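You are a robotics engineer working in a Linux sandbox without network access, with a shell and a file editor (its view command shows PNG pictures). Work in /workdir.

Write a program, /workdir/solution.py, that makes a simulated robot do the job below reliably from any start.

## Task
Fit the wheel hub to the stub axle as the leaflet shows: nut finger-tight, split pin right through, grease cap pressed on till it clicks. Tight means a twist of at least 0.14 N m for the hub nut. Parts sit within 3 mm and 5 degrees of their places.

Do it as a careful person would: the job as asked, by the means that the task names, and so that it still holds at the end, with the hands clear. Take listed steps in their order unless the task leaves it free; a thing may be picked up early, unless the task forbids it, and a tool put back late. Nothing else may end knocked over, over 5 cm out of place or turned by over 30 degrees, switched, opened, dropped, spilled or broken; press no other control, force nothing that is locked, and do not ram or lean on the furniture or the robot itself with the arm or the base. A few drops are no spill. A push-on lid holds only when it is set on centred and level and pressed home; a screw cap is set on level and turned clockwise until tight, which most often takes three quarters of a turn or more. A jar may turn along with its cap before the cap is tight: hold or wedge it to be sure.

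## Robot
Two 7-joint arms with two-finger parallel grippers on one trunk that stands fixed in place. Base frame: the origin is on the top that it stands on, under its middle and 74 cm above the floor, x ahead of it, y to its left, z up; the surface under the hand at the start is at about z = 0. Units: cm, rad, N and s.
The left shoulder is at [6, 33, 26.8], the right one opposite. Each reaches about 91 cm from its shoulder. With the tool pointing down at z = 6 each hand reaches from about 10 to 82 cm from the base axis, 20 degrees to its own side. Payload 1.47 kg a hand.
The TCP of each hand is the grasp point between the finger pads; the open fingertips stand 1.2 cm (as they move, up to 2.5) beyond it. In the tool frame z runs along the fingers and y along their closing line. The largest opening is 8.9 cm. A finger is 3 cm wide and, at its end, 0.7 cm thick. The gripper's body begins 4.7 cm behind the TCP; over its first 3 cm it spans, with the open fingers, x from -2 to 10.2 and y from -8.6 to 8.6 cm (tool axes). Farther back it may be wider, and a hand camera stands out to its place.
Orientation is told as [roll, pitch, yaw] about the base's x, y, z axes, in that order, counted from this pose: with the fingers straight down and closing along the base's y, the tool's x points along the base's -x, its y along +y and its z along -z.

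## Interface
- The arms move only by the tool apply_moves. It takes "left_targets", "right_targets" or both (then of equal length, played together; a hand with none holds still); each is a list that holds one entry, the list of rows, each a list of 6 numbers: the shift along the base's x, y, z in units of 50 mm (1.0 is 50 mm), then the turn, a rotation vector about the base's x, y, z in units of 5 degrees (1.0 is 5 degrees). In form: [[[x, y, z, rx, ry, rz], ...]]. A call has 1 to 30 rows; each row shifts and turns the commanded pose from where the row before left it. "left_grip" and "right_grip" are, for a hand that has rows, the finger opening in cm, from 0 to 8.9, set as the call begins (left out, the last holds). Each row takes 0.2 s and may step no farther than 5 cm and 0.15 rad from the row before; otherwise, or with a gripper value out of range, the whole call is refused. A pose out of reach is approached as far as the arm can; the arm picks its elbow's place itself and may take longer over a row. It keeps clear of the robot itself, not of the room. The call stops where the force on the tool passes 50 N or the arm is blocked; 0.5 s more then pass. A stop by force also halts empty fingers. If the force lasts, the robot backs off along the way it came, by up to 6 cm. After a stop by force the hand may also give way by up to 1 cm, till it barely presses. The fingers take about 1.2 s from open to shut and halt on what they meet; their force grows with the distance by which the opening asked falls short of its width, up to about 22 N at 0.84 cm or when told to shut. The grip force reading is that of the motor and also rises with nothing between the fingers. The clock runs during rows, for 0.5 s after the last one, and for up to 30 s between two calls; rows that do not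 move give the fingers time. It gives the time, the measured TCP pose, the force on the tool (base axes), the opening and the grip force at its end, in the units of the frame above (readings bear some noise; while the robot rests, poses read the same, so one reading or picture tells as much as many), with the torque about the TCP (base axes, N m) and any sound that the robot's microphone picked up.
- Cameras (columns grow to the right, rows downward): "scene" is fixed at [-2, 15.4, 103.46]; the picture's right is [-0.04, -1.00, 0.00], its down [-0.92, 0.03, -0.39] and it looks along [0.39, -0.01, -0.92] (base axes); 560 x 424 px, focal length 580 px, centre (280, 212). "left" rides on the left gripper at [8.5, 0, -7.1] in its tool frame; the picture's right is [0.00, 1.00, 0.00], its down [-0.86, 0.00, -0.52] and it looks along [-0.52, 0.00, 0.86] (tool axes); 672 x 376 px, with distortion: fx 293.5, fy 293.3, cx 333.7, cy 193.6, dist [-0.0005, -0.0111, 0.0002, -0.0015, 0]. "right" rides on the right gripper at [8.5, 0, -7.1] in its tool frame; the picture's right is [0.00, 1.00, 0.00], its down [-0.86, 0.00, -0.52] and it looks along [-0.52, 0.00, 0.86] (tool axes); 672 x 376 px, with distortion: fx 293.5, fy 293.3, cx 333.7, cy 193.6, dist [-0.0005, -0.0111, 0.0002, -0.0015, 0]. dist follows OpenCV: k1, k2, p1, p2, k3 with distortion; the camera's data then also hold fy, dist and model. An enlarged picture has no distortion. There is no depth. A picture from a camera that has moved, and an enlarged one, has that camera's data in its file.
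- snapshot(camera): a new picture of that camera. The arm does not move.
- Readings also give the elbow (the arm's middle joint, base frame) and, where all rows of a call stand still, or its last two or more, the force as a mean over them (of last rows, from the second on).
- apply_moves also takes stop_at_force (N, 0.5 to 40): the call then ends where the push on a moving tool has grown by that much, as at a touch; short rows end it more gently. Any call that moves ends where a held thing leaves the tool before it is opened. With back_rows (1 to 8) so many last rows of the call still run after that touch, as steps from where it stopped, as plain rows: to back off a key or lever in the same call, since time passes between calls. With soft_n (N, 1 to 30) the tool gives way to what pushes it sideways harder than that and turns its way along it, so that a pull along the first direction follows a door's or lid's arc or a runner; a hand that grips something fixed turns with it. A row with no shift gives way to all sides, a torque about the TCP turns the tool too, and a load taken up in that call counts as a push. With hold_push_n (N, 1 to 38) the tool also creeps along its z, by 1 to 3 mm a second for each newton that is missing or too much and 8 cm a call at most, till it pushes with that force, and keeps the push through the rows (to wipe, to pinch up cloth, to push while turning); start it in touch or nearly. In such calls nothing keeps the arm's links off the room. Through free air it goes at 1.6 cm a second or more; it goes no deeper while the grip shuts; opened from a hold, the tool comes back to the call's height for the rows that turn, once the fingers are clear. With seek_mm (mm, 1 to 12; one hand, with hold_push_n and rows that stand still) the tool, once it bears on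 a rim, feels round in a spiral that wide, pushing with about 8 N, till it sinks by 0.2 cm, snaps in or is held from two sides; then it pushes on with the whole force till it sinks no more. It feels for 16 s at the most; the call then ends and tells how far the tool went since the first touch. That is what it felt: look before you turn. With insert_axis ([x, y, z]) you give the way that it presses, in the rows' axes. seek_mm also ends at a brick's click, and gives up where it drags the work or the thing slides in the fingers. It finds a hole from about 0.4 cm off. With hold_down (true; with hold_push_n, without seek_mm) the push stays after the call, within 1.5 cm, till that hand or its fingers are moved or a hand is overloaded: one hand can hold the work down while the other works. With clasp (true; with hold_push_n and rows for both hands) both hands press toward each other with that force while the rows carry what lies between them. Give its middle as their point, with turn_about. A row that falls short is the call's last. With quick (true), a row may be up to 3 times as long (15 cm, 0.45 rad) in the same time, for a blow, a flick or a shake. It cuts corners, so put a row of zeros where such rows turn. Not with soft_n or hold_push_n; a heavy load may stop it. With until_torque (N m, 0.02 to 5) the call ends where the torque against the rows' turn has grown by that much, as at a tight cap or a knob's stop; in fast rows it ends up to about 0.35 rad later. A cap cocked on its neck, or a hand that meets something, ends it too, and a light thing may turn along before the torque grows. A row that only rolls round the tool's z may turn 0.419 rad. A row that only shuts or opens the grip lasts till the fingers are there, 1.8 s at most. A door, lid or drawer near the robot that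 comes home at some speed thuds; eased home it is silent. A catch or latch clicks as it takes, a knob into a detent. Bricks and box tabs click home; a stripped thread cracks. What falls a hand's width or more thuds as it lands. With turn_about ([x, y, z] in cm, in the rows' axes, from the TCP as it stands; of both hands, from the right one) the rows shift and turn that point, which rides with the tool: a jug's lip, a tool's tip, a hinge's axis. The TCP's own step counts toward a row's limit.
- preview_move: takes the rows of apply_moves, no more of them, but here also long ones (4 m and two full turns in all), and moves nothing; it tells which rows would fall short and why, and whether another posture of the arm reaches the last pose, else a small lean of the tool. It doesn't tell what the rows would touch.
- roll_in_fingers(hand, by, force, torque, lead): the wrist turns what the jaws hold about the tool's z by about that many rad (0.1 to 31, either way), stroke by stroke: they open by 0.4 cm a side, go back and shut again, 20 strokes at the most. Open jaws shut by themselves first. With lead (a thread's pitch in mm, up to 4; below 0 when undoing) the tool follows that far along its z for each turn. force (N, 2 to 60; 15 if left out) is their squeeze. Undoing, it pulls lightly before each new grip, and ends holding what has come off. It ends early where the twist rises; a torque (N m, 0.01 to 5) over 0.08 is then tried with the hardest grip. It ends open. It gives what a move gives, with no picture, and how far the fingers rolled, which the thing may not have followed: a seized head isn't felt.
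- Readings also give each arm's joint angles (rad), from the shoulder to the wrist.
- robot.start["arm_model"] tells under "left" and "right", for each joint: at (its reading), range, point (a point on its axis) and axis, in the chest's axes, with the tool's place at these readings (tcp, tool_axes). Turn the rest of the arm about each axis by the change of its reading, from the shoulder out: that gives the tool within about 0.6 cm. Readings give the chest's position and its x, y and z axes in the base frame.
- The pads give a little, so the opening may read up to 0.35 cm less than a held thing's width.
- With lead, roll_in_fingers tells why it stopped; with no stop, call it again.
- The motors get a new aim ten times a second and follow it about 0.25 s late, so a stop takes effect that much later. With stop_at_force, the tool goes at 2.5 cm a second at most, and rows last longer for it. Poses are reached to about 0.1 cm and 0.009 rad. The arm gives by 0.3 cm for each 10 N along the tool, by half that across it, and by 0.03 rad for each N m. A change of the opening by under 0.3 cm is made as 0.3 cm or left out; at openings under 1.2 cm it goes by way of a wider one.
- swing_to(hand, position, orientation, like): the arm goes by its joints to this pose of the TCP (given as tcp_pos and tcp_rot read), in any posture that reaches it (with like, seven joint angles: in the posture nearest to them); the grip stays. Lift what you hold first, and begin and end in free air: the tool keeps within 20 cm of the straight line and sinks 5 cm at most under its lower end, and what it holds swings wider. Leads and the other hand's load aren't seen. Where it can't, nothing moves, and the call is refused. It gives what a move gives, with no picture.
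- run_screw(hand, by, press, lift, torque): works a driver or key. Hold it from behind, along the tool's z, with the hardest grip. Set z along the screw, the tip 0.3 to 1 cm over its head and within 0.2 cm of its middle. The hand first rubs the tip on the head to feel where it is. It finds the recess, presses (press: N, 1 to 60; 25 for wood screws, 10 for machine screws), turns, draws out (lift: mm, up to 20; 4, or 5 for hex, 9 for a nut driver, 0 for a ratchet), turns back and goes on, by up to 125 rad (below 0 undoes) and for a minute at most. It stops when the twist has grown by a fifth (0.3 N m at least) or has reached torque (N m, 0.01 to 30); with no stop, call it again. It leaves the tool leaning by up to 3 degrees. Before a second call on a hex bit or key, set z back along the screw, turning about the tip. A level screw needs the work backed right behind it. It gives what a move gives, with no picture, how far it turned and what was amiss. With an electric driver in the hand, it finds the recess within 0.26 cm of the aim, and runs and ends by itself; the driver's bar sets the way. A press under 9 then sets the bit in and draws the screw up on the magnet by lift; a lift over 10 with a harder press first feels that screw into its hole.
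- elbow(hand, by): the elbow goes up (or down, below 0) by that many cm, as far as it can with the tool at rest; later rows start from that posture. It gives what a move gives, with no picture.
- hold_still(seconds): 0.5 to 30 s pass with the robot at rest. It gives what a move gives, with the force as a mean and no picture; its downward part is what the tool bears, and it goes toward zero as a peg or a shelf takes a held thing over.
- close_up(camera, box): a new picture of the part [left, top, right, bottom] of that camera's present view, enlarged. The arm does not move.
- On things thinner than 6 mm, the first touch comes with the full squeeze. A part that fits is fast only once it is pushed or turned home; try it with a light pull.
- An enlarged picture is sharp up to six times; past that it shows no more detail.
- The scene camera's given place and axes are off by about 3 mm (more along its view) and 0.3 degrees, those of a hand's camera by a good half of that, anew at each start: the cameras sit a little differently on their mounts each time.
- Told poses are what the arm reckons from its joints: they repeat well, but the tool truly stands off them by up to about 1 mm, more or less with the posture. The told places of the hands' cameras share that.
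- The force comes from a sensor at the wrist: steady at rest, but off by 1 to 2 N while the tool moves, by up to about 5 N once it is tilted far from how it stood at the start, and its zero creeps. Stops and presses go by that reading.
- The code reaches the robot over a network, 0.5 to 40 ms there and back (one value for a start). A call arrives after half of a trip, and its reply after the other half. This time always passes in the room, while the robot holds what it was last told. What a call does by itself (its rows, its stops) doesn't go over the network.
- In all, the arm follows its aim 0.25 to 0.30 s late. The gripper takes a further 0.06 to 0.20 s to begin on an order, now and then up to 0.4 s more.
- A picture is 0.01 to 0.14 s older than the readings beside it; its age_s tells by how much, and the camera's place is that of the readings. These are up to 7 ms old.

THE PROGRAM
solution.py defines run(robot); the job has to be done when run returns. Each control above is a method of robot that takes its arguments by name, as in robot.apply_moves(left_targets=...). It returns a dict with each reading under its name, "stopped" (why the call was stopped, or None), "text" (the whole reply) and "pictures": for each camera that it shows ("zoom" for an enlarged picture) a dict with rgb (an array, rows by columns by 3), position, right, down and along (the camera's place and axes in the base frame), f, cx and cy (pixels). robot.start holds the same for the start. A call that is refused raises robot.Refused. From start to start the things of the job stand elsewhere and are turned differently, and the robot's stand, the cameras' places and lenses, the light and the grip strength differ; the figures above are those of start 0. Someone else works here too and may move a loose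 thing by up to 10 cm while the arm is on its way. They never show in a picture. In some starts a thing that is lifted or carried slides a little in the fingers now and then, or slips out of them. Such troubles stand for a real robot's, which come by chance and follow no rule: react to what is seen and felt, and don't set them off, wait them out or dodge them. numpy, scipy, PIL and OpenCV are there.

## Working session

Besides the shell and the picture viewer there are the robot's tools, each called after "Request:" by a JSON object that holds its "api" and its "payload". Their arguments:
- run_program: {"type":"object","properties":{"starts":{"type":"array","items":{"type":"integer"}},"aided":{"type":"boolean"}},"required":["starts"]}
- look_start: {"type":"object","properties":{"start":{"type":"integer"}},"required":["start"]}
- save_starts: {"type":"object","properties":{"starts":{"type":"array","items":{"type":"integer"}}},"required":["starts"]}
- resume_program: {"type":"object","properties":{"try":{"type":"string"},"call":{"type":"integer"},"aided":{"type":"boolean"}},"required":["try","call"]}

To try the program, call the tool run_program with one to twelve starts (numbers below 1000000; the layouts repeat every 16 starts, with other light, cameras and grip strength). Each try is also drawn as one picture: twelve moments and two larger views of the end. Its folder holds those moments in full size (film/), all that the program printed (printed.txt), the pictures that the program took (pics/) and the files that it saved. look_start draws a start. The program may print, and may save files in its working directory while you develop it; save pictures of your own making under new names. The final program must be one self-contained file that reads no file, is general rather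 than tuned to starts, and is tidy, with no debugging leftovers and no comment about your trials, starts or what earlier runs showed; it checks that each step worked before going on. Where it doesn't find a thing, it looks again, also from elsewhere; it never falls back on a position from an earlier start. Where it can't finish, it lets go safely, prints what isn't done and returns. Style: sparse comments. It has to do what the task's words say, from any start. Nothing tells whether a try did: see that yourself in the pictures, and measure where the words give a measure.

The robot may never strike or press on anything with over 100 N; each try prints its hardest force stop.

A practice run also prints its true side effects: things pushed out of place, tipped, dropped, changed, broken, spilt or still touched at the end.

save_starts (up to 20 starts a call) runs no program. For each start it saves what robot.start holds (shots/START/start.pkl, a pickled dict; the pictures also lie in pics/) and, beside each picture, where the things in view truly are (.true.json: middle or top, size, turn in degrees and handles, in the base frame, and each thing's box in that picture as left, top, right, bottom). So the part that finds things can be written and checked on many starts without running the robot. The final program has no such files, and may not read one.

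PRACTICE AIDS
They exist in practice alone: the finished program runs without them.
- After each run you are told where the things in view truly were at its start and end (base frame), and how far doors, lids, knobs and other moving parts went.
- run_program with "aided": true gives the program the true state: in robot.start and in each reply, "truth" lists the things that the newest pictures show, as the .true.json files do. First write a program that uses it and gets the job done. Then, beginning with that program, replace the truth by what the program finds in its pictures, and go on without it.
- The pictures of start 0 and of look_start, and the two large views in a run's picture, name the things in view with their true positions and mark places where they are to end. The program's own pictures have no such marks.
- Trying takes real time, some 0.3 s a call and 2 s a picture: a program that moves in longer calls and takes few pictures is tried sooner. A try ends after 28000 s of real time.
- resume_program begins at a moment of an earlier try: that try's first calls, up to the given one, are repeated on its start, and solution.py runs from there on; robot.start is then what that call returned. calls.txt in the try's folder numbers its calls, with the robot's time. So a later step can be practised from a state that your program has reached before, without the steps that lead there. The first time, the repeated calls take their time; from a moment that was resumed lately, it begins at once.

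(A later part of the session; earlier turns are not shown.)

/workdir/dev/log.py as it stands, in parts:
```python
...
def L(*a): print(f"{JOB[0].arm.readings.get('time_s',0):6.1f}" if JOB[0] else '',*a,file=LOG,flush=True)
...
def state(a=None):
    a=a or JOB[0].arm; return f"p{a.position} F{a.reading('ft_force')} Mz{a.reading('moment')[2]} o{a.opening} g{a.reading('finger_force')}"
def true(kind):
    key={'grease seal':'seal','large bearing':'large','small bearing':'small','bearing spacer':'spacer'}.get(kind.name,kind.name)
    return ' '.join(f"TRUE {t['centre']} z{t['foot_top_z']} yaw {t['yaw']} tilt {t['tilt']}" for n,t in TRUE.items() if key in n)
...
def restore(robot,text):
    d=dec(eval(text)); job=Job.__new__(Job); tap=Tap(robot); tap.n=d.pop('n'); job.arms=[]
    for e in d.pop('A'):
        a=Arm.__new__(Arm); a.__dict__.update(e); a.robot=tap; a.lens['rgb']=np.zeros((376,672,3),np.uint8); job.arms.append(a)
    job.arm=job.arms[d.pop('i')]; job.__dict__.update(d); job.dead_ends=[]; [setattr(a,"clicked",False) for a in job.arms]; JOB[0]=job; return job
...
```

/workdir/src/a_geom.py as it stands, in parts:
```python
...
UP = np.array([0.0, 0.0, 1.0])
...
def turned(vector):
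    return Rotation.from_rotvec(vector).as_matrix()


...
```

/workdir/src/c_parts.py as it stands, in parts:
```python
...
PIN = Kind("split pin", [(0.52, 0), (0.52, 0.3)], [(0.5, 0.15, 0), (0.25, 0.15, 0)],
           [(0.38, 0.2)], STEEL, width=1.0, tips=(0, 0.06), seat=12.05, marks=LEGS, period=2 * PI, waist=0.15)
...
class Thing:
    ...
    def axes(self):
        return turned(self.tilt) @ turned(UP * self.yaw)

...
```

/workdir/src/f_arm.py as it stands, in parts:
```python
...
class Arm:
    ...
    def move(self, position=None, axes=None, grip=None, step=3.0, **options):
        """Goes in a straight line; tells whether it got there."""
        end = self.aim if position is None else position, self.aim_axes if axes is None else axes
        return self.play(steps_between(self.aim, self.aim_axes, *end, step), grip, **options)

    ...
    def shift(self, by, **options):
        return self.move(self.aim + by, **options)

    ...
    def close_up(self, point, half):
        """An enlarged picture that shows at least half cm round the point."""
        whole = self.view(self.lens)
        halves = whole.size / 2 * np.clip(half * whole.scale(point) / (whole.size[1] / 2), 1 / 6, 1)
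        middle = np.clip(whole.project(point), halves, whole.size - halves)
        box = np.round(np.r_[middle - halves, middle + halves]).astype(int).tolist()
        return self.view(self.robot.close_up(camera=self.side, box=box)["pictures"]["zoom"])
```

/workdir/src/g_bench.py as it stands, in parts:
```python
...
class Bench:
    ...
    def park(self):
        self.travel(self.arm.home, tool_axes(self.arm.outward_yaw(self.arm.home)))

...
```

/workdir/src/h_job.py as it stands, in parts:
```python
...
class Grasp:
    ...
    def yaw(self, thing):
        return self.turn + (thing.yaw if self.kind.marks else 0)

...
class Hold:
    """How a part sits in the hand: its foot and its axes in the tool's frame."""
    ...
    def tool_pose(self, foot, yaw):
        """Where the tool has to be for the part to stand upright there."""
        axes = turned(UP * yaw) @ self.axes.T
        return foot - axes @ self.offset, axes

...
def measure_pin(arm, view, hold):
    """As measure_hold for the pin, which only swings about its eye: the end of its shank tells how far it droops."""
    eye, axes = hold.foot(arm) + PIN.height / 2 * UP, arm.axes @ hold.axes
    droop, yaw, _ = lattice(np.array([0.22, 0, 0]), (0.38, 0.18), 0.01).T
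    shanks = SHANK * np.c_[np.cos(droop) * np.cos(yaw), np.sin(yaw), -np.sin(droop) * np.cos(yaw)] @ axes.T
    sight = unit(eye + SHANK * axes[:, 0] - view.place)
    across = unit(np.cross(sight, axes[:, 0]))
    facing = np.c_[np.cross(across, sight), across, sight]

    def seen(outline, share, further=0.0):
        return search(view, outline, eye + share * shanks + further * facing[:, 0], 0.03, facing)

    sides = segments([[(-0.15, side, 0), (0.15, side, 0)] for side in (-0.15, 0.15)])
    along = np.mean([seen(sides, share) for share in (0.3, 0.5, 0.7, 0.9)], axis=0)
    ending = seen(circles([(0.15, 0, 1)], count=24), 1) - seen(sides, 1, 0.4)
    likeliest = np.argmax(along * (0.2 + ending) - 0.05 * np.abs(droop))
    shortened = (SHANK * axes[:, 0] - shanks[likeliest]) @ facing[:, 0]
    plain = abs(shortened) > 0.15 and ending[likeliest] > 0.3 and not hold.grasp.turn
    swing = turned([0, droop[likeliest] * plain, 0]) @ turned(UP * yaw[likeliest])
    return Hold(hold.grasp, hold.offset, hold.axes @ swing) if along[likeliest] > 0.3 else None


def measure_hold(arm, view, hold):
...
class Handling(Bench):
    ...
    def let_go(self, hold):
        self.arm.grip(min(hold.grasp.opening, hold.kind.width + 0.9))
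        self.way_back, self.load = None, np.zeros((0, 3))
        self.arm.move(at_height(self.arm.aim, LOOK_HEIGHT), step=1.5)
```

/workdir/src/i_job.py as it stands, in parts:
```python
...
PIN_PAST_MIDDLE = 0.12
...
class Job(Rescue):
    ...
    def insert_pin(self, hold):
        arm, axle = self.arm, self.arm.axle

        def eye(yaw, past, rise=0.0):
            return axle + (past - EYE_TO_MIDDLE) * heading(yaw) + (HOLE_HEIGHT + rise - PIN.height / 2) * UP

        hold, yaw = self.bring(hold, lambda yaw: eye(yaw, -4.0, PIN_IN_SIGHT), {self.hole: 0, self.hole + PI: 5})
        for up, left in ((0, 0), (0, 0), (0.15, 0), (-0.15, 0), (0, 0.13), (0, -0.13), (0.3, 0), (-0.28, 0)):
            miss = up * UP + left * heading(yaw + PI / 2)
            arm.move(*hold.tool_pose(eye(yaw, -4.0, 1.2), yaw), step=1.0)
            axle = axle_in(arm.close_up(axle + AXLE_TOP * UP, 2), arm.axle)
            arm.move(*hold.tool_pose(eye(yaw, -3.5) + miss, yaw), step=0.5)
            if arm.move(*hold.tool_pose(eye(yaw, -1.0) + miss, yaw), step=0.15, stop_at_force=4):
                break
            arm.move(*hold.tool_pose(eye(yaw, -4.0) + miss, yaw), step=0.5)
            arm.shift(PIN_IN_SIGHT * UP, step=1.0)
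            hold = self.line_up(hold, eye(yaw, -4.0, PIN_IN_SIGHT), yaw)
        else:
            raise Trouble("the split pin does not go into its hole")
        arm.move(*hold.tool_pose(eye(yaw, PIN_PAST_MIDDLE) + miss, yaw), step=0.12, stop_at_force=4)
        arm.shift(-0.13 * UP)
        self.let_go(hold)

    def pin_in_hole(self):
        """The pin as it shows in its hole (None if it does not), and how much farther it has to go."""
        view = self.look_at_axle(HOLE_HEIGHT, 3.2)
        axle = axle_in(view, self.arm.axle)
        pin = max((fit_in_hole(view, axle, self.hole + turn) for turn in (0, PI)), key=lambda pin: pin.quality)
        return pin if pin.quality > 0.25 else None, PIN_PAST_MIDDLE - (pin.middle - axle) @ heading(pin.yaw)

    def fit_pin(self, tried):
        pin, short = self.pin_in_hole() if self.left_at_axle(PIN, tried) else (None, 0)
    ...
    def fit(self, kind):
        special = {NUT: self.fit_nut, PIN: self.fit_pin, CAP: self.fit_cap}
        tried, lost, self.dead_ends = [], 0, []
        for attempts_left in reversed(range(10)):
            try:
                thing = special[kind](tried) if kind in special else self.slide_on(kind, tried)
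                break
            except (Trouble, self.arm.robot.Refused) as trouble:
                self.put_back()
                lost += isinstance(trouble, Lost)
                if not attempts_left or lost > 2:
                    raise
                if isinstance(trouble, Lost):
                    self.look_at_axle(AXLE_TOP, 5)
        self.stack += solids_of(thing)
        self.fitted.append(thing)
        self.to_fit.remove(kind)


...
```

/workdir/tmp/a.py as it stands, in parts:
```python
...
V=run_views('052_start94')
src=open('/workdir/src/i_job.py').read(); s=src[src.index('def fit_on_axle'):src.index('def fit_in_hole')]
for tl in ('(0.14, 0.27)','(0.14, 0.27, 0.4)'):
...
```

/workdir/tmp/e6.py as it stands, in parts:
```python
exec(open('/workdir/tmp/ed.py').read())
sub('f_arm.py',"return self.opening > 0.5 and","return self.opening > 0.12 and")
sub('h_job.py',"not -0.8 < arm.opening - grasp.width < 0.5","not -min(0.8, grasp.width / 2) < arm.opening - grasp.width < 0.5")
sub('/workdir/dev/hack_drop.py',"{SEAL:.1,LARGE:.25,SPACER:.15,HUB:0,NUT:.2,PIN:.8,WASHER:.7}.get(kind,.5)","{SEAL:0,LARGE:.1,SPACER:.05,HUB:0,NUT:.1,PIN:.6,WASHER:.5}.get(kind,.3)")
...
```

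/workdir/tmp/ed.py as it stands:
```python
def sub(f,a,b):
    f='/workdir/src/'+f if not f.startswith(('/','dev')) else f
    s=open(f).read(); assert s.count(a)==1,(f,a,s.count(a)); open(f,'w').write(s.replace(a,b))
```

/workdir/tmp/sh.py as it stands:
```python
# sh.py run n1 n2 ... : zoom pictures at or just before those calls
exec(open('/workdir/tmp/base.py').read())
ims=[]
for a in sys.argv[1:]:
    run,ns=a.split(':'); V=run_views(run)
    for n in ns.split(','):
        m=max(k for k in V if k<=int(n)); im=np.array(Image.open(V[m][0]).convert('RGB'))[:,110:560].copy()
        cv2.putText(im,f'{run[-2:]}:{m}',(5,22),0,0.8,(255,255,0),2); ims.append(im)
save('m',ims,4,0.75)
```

```bash
cd /workdir && sed -n 1,143p src/g_bench.py; python3 tmp/sh.py 069_start146:405,407,422,424 069_start143:299,301 069_start142:682 069_start141:323
```

```text
# ---------------------------------------------------------------- getting about and finding things

class Bench:
    """What is known of the bench, and the ways of the arms over it."""

    def __init__(self, robot):
        self.arms = [Arm(robot, side) for side in ("left", "right")]
        self.axle, self.hole = None, 0.0
        self.room, self.stack, self.rest = [CAMERA_MAST], [], []
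        self.rest_pose, self.bare_spots = None, []
        self.loose, self.to_fit, self.fitted = {}, list(ORDER), []
        self.load = np.zeros((0, 3))

    def other(self, arm):
        return self.arms[arm is self.arms[0]]

    def loose_solids(self, without=None, under=np.inf):
        things = [thing for thing in self.loose.values() if thing is not without and thing.foot[2] < under]
        return [solid for thing in things for solid in solids_of(thing)]

    def obstacles(self, arm, without=None):
        rest = self.rest if without is None or without.foot[2] < RIB_TOP / 2 else []
        return self.room + self.stack + self.loose_solids(without) + rest + self.other(arm).solids()

    def travel(self, position, axes, grip=None):
        """Goes to a height where the way is clear, round to the pose, and down on it."""
        arm = self.arm
        solids = self.obstacles(arm)
        points = np.vstack([hand_points([arm.opening, grip or arm.opening]), self.load])
        for _ in range(2):
            gap, way = self.plan_way(position, axes, points, solids)
            if gap + 0.3 < min(0.6, *(arm.clearance(*pose, points, solids) for pose in (way[0], (position, axes)))):
                break
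            there = abs(way[0][0][2] - arm.aim[2]) < 0.1 or arm.move(at_height(arm.aim, way[0][0][2]))
            if there and arm.follow(way[1:], grip=grip):
                arm.straighten()
                if arm.at(position, axes, 0.07) or arm.move(position, axes) and arm.trim():
                    return
            self.get_free()
        raise HeldUp(f"the {arm.side} arm was held up on its way")

    def plan_way(self, position, axes, points, solids):
        arm = self.arm
        level, best = max(arm.aim[2], position[2]), (-np.inf, None)
        heights = np.r_[np.arange(level, max(level + 1, 42), 3.0), np.arange(level - 3, 14, -3.0)]
        for radius, height in product((np.inf, 45, 28), heights):
            way = arm.arc(position, axes, height, radius)
            gap = min(arm.clearance(*pose, points, solids) for pose in way[int(height >= level):])
            if gap > best[0] + 0.2:
                best = gap, way
            if gap > 1.5:
                break
        return best

    def get_free(self):
        """After a hold-up: rises, draws away from the other arm, sets the tool more upright and the arm in its plane."""
        arm = self.arm
        yaw, lean = yaw_and_lean(arm.aim_axes)
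        arm.move(at_height(arm.aim, max(arm.aim[2], min(arm.aim[2] + 6, 24))), tool_axes(yaw, np.clip(lean, -0.2, 0.2)))
        away = at_height(arm.aim - self.other(arm).base, 0)
        if flat(away) < 25:
            arm.shift(10 * unit(away) + max(0, 22 - arm.aim[2]) * UP, stop_at_force=10)
        pose = arm.polar(arm.aim, tool_axes(*np.clip(yaw_and_lean(arm.aim_axes), [-9, -0.2], [9, 0.2])))
        pose[3] = np.clip(pose[3], -WRIST_RANGE + 0.2, WRIST_RANGE - 0.2)
        arm.swing(*arm.from_polar(*pose))

    def park(self):
        self.travel(self.arm.home, tool_axes(self.arm.outward_yaw(self.arm.home)))

    def use(self, arm):
        """Hands the work over to that arm."""
        if arm is not self.arm:
            self.park()
            self.arm = arm
        if arm.axle is None:
            arm.straighten()
            self.calibrate()

    def find_fixtures(self):
        """Draws both arms back, then finds the axle, the leaflet and the wall."""
        for arm in self.arms:
            arm.move(arm.home)
        views = []
        for yaw, lean in ((0, 0), (0, -0.3), (0.6, -0.1), (-0.6, -0.1)):
            for arm in self.arms:
                if views[1:] and not arm.move(arm.home, tool_axes(yaw, lean)):
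                    arm.swing(arm.home, tool_axes(yaw, lean))
                views.append(arm.snapshot())
            if self.find_axle(views[-2:]) and self.find_leaflet(views):
                break
        else:
            raise Trouble("the stub axle and its leaflet were not found")
        spots = lattice(np.array([42.0, 0, 0]), (32, 72), 4.0)
        around = spots[:, None] + circles([(4, 0, 0)], count=8).points
        self.bare_spots = spots[np.any([view.lookup(view.bare, around).mean(1) > 0.7 for view in views], axis=0)]
        before = self.axle + 10 * heading(self.hole + PI / 2)
        self.arm = min(self.arms, key=lambda arm: flat(before - arm.base))
        self.use(self.arm)

    def find_axle(self, views):
        for guess in plate_candidates(views):
            if self.axle is None:
                _, arm = max(zip(views, self.arms), key=lambda pair: pair[0].prospect(guess))
                foot, hole, quality = fit_axle(arm.close_up(guess + 5 * UP, 11), guess)
                if quality > 0.5:
                    self.axle, self.hole = foot, hole
        return self.axle is not None

    def find_leaflet(self, views):
        """Also settles the way of the pin: from the right, as one faces the leaflet."""
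        middle, facing, quality = fit_leaflet(views, self.axle)
        if quality < 0.12:
            return False
        self.hole = facing - PI / 2 + wrap(self.hole - facing + PI / 2, PI)
        out = heading(self.hole + PI / 2)
        back_edge = min(np.percentile(view.onto(np.argwhere(view.bare)[:, ::-1], 0) @ out, 0.5) for view in views[:2])
        wall = np.clip(back_edge, middle @ out - 20, middle @ out - LEAFLET_HALF_DEPTH)
        self.room += [leaflet_solid(middle, facing), Solid(out[None], np.array([wall + 1]))]
        return True

    def calibrate(self):
        """Looks at the axle from several sides to learn where it is for this arm and how the camera sits."""
        arm, views = self.arm, []
        for roll, height in ((0.0, 23), (1.9, 17.5), (0.8, 22), (0.0, 17.5), (-1.9, 17.5), (-0.8, 22)):
            with suppress(HeldUp):
                self.travel(self.axle + height * UP, tool_axes(arm.outward_yaw(self.axle) - roll), WIDE_OPEN)
                views.append(arm.close_up(self.axle + 8 * UP, 5.5))
        if len(views) < 4:
            raise HeldUp(f"the {arm.side} hand does not get round the axle")
        covered_by = [(radius, thing.foot[2] + z, side) for thing in self.fitted if thing.kind is not PIN
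                      for radius, z, side in thing.kind.rims][-4:]
        axle = adjust(views, self.axle, self.hole, covered_by)[1]
        axle[2] = self.touch(axle + AXLE_TOP * UP) - AXLE_TOP
        arm.mount_error, arm.axle, turn = adjust(views, axle, self.hole, covered_by)
        self.axle, self.hole = at_height(arm.axle, 0), self.hole + turn
        self.stack[:4] = [upright(self.axle, [6.0] * 4, 1.2, yaw=self.hole),
                          upright(self.axle, [4.6, 5.0] * 2, 4.3, yaw=self.hole),
                          column(self.axle, 1.4, 9.0), column(self.axle, 0.9, AXLE_TOP)]
        arm.shift(3 * UP, grip=WIDE_OPEN)
```

View /workdir/tmp/m.png

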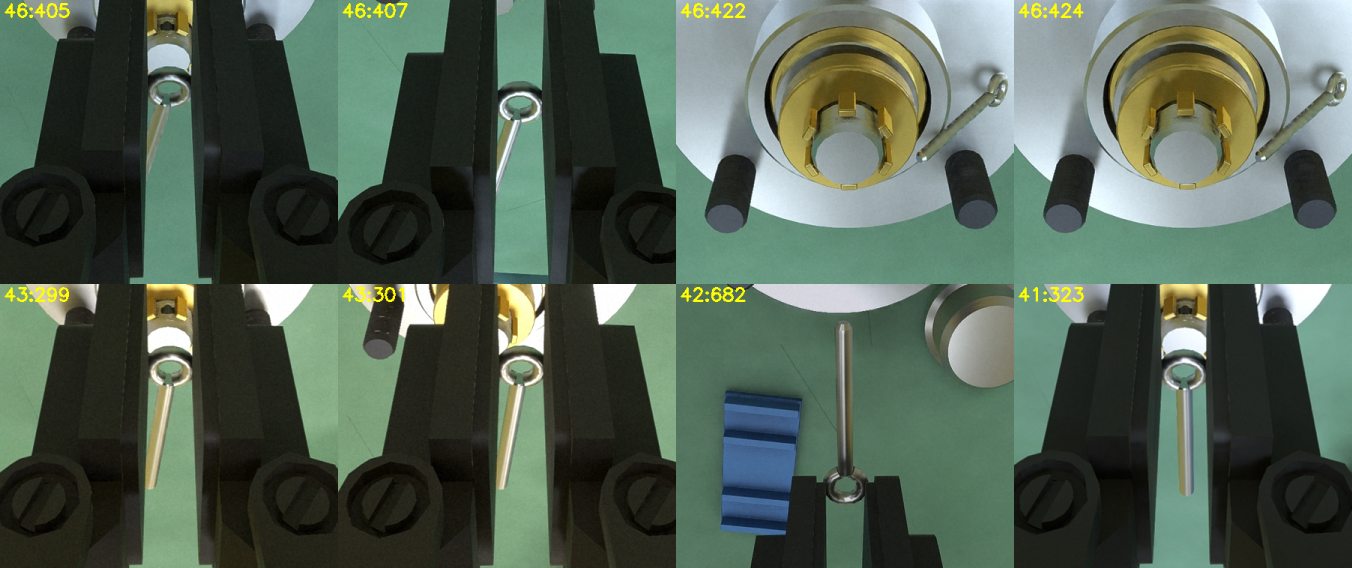

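```bash
cd /workdir && cat src/d_stray.py; python3 - <<'E'
exec(open('tmp/ed.py').read())
sub('h_job.py','''    swing = turned([0, droop[likeliest] * plain, 0]) @ turned(UP * yaw[likeliest])
    return Hold(hold.grasp, hold.offset, hold.axes @ swing) if along[likeliest] > 0.3 else None
''','''    swing = turned([0, droop[likeliest] * plain, 0]) @ turned(UP * yaw[likeliest])
    behind_finger = abs(shanks[likeliest] @ arm.axes[:, 1]) > 0.42 and not hold.grasp.turn
    return None if along[likeliest] < 0.3 or behind_finger else Hold(hold.grasp, hold.offset, hold.axes @ swing)
''')
sub('i_job.py','''            if arm.move(*hold.tool_pose(eye(yaw, -1.0) + miss, yaw), step=0.15, stop_at_force=4):
                break
''','''            if arm.move(*hold.tool_pose(eye(yaw, -1.0) + miss, yaw), step=0.15, stop_at_force=4):
                arm.move(*hold.tool_pose(eye(yaw, PIN_PAST_MIDDLE) + miss, yaw), step=0.12, stop_at_force=4)
                if self.held_down():
                    break
''')
sub('i_job.py','''        arm.move(*hold.tool_pose(eye(yaw, PIN_PAST_MIDDLE) + miss, yaw), step=0.12, stop_at_force=4)
        arm.shift(-0.13 * UP)
        self.let_go(hold)
''','''        arm.shift(-0.13 * UP)
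        self.let_go(hold)

    def held_down(self):
        """Whether something keeps the held part from being lifted a little."""
        arm, start = self.arm, self.arm.aim
        arm.shift(0.9 * UP, step=0.06, stop_at_force=2)
        caught = bool(arm.stopped)
        arm.move(start, step=0.2)
        return caught
''')
sub('i_job.py','''reversed(range(10))''','''reversed(range(14))''')
E
cat > dev/pin_go.py <<'E'


_hd = Job.held_down
def hd(s):
    arm = s.arm; p = arm.position; arm.close_up(arm.axle + 12 * UP, 3); L('before', state(), true(PIN))
    r = _hd(s); arm.close_up(arm.axle + 12 * UP, 3); L('held_down', r, state(), true(PIN)); return r
Job.held_down = hd
def run(robot):
    job = restore(robot, STATE)
    try: job.fit(PIN)
    except Trouble as trouble: print('Stopped', trouble)
    job.park()
E
dev/rs 069_start146 splitpin dev/pin_go.py
```

```text
# ---------------------------------------------------------------- parts that lie any way up

def contour(kind, towards, count=None):
    """The edges that show from that direction, both in the part's own frame."""
    if kind is PIN:
        side = 0.15 * unit(np.cross([1, 0, 0], towards))
        legs = [[(0.55, 0, 0.15) + way * side, (3.5, 0, 0.15) + way * side] for way in (1, -1)]
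        return circles(PIN.rims, count=count) + segments(legs, 0.25 if count else 0.08)
    if kind is NUT:
        face, edges = kind.height * (towards[2] > 0), []
        for a, b in polygon([1.37 * heading(k * PI / 3) for k in range(6)]):
            shows = (a + b) @ towards > 0
            edges += polygon([a, b, b + UP, a + UP]) if shows else [(a + face * UP, b + face * UP)]
        return circles([(0.825, face, 0)], count=count) + segments(edges, 0.35 if count else 0.1)
    facing, rise = bearing(towards), towards[2] / (flat(towards) + 1e-9)
    upper = [(radius, z) for radius, z, side in kind.rims if side == 0]
    lower = kind.underside or [(radius, kind.height - z) for radius, z in upper]
    corners = np.array([(0, 0), *kind.profile, (0, kind.height)])
    steps = np.diff(corners, axis=0)
    shows_from = steps[:, 0] * rise / np.maximum(steps[:, 1], 1e-6)
    outline = Outline(np.zeros((0, 3)), np.zeros((0, 3)))
    if abs(rise) > 0.2:
        outline += circles([(radius, z, 0) for radius, z in (upper if rise > 0 else lower)], count=count)
    for (radius, z), below, above, limits in zip(corners[1:], steps, steps[1:], zip(shows_from, shows_from[1:])):
        rim = circles([(radius, z, 0)], facing, count)
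        if below[0] * above[1] > below[1] * above[0]:
            outline += rim.pick(rim.points @ heading(facing) > radius * min(limits))
        if above[1] > 0.4 and abs(limits[1]) < 0.9:
            sides = [heading(facing + way * np.arccos(limits[1])) for way in (1, -1)]
            outline += segments([[radius * out + z * UP, (radius + above[0]) * out + (z + above[1]) * UP] for out in sides],
                                0.35 if count else 0.1)
    return outline


def attitudes(kind):
    """A fair sample of the ways in which the part can lie."""
    if kind is PIN:
        return [turned(UP * yaw) @ turned([0, pitch, 0]) @ turned([roll, 0, 0]) for yaw in np.arange(0, 2 * PI, 0.08)
                for pitch, roll in ((0, 0), (0.25, 0), (-0.25, 0), (0.11, PI / 2))]
    tilts = np.linspace(0, PI, 15)[:None if kind.underside else 8]
    return [turned(tilt * heading(way)) @ turned(UP * (way + spin))
            for tilt, spin in product(tilts, np.arange(4 if kind is NUT else 1) * PI / 12)
            for way in np.linspace(0, 2 * PI, 1 + int(27 * np.sin(tilt)), endpoint=False)]


def fit_stray(views, kind, place, span, grounds, fixed, loose):
    """The part in whatever pose fits the views best, within span of the place and a little above one of the grounds."""
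    first, centre, hull = views[0], kind.centre, kind.hull
    solids, tinted = [solid for solid in fixed + loose if solid.distance(at_height(place, 5)[None])[0] < span + 8], {}
    for view in views:
        colours = np.dstack([view.tint, view.light])
        mask = (np.clip(colours, *kind.colour) == colours).all(-1) & ~view.bare
        tinted[view] = ndimage.maximum_filter(mask, int(0.5 * view.scale(place)) + 1).astype(np.float32)

    def seen(view, foot, axes, count=None):
        return contour(kind, (view.place - foot - axes @ centre) @ axes, count)

    def colour(view, outline, feet, axes):
        return view.lookup(tinted[view], feet[:, None] + outline.points[::5] @ axes.T).mean(1) ** 0.5

    def score(view, feet, axes, width):
        outline = seen(view, feet.mean(0), axes, 20)
        crosswise = Outline(outline.points, np.cross(outline.tangents, (view.place - feet.mean(0)) @ axes))
        edges = search(view, outline, feet, width, axes) - 0.6 * search(view, crosswise, feet, width, axes)
        return edges * colour(view, outline, feet, axes)

    def free(feet, axes):
        clear = feet[:, 2] + (hull @ axes[2]).min() > -0.4
        for solid in solids:
            clear &= solid.distance(feet + axes @ centre) > -0.35
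        return feet[clear]

    guesses = []
    for axes, ground in product(attitudes(kind), grounds):
        feet = lattice(at_height(place - axes @ centre, ground - (hull @ axes[2]).min()), span, 0.2)
        feet = free(feet[colour(first, seen(first, feet.mean(0), axes, 20), feet, axes) > 0.6], axes)
        if len(feet):
            scores = score(first, feet, axes, 0.12)
            guesses.append((scores.max(), feet[scores.argmax()], axes))
    starts = []
    for _, foot, axes in sorted(guesses, key=lambda guess: -guess[0])[:150]:
        ray = unit(first.place - foot)
        feet = free(np.vstack([lattice(foot + 0.15 * step * ray, 0.12, 0.12) for step in range(-16, 17)]), axes)
        scores = sum(score(view, feet, axes, 0.1) for view in views)
        starts.append((scores.max(), feet[scores.argmax()], axes))
    things = [Thing(kind, place)]
    for _, foot, axes in sorted(starts, key=lambda start: -start[0])[:12]:
        for reaches in ((0.2, 0.12), (0.08, 0.05, 0.03)):
            sights = [(view, seen(view, foot, axes)) for view in views]
            pose = partial(displaced, foot, axes, centre)
            foot, axes = pose(fit(sights, pose, [0.3, 0.3, 0.3, 0.15, 0.15, 0.15], reaches))
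        quality = np.mean([sharpness(view, outline, foot, axes) * colour(view, outline, foot[None], axes)[0]
                           for view, outline in sights])
        if kind is PIN:  # with its eye on edge it looks like any straight rim
            quality *= np.interp(abs(axes[2, 2]), [0.4, 0.8], [0.7, 1])
        if clearance(foot + hull @ axes.T, fixed) > -0.75:
            things.append(Thing.posed(kind, foot, axes, quality))
    return max(things, key=lambda thing: thing.quality)


def displaced(foot, axes, about, by):
    moved = turned(by[3:]) @ axes
    return foot + by[:3] + (axes - moved) @ about, moved


runs/069_start146/state_splitpin.txt call 391
```

Request:
{"api": "resume_program", "payload": {"try": "069_start146", "call": 391, "aided": true}}

```text
start 146: the program ran to its end; ended at 792 s after 100 calls; force stops 0; side effects: none; picture: runs/070_start146/film.png
truly, at the start (base frame, cm): brown grease seal middle [28.4, 16.0, 0.4], turned 12.0 degrees; large taper bearing middle [17.5, -20.6, 0.8], turned -170.0 degrees; black bearing spacer middle [21.1, -13.2, 1.1], turned -130.0 degrees; wheel hub middle [42.2, -8.3, 2.7], turned 63.0 degrees; small taper bearing middle [24.1, 6.3, 0.7], turned -98.0 degrees; thrust washer middle [31.2, -54.2, 1.5], turned -120.0 degrees; slotted nut lock middle [42.2, -44.5, 0.9], turned 127.0 degrees; split pin middle [28.1, -59.5, 1.5], turned -120.0 degrees; orange centring ring middle [45.5, -52.2, 0.5], turned -73.0 degrees; hub nut middle [21.3, -29.2, 0.5], turned 98.0 degrees; grease cap middle [34.0, -44.3, 1.9], turned 136.0 degrees; ribbed parts rest middle [29.5, -57.0, 0.7], turned -120.0 degrees; leaflet middle [62.6, -29.1, 13.3], turned -94.0 degrees
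truly, at the end (base frame, cm): brown grease seal middle [35.0, -27.0, 4.6], turned -37.0 degrees; wheel hub middle [34.9, -27.0, 7.8], turned 2.0 degrees; small taper bearing middle [35.0, -27.0, 9.5], turned 160.0 degrees; thrust washer middle [34.9, -27.0, 10.4], turned -26.0 degrees; slotted nut lock middle [35.0, -27.0, 11.9], turned -150.0 degrees; split pin middle [35.0, -26.7, 12.2], turned -90.0 degrees; orange centring ring middle [45.5, -52.2, 0.5], turned -73.0 degrees; grease cap middle [34.0, -44.3, 1.9], turned 136.0 degrees
TROUBLE 634.7 the split pin is not in the hand as it should be
```

```bash
cd /workdir && dev/lg 070 0 9999 230
```

```text
 610.4 state split pin #391
 610.4 plan_grasp -> <right turn 0 lean 0 shift 1.25> 
 617.3 approach -> <split pin [27.19 -60.9 1.3] 59.4 q0.69> <right turn 0 lean 0 shift 1.25> #395 TRUE [28.1,-59.5,1.5] z[1.3,1.6] yaw -120.0 tilt 0
 622.1 #399 [26.57,-62.02,3.76] F [0.0,0.3,0.5] ['st 10: touch']
 628.2 pick -> <hold [-1.3 0. 2.52] pitch 0.2 yaw 0.0> p[26.51 -61.96 10.74] F[0. -0.3 -0.1] Mz-0.01 o0.96 g28.0
 634.7 measure_pin #408 o0.92 g27.3 was [-1.3 0. 2.52] TRUE [35.4,-31.0,19.3] z[19.1,19.5] yaw -105.0 tilt 1
 634.7 TROUBLE in check_hold : the split pin is not in the hand as it should be p[34.93 -33.88 21.71] F[0.2 -0.2 0.3] Mz-0.01 o0.92 g27.3
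 649.4 put_back #415
 673.5 fit_stray -> <split pin [27.2 -60.84 1.21] 42.5 q0.45 t14> #430 n3 at [29.58 -57.13 1.] span 5.9
 673.5 track_down -> <split pin [27.2 -60.84 1.21] 42.5 q0.45 t14> #430 TRUE [28.4,-59.7,1.4] z[1.3,1.6] yaw -136.0 tilt 0
 673.5 plan_snatch -> <right [28.65 -59.45 4.29] [-137.21 -34.38] w1.0 [0. 0.]> 
 710.0 #444 [27.23,-71.05,3.08] F [-0.7,-1.5,4.8] ['st 7: touch']
 716.3 set_down #446 at [27.24 -70.85 2.99] [-137.21 -28.65]
 716.3 carry_to_open -> [26. -72. 0.24] #446
 716.3 turn_up -> [26. -72. 0.24] #446p[24.71 -73.05 9.06] F[-0.1 0. 0.1] Mz-0.01 o2.28 g0.1
 740.9 fit_stray -> <split pin [25.38 -72.77 -0.15] 44.8 q0.75 t17> #459 n3 at [26.55 -72.09 1.] span 2.5
 740.9 track_down -> <split pin [25.38 -72.77 -0.15] 44.8 q0.75 t17> #459 TRUE [26.6,-71.6,0.2] z[0.0,0.3] yaw -135.0 tilt 0
 740.9 plan_grasp -> <right turn 0 lean 0 shift 1.25> 
 740.9 plan_grasp -> <right turn 0 lean -0.15 shift 1.25> 
 749.7 approach -> <split pin [25.32 -72.84 -0.] 45.7 q0.82> <right turn 0 lean -0.15 shift 1.25> #462 TRUE [26.6,-71.6,0.2] z[0.0,0.3] yaw -135.0 tilt 0
 753.5 #465 [24.7,-73.48,2.66] F [-0.1,0.4,0.9] ['st 11: touch']
 759.8 pick -> <hold [-1.28 0. 2.57] pitch 8.4 yaw -0.1> p[25.48 -72.67 9.55] F[0.2 0.1 -0.3] Mz-0.02 o0.96 g28.3
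 766.2 measure_pin -> <hold [-1.28 0. 2.57] pitch 8.4 yaw -0.6> #472 o0.96 g27.7 was [-1.28 0. 2.57] TRUE [34.9,-30.9,19.4] z[19.2,19.5] yaw -90.0 tilt 1
 768.8 axle_in -> [35.01 -27.04 -0.05] from [34.98 -27.06 -0.05]
 776.5 before p[34.99 -29.31 14.88] F[-0.3 -0.2 0.2] Mz-0.01 o0.96 g28.1 TRUE [35.0,-26.7,12.3] z[12.2,12.5] yaw -90.0 tilt 1
 776.5 #480 [34.94,-29.3,14.92] F [0.1,-0.1,-0.2] ['st 3: touch']
 778.4 held_down True p[34.94 -29.3 14.92] F[0.1 -0.2 0.] Mz-0.02 o0.96 g27.7 TRUE [34.9,-26.7,12.4] z[12.2,12.6] yaw -90.0 tilt 1
 781.5 insert_pin p[34.94 -29.39 19.02] F[0.1 -0.2 -0.3] Mz-0.01 o1.92 g0.1
 786.0 axle_in -> [34.97 -27.05 -0.05] from [34.98 -27.06 -0.05]
 786.0 pin_in_hole -> <split pin [34.94 -28.38 12.] 89.8 q0.73> -0.10 #488A0.73[34.94 -28.38 12.]t1 B0.72[34.97 -28.36 12.]t13TRUE [35.0,-26.7,12.2] z[12.0,12.5] yaw -90.0 tilt 10
 786.0 fit ======== split pin #488
```

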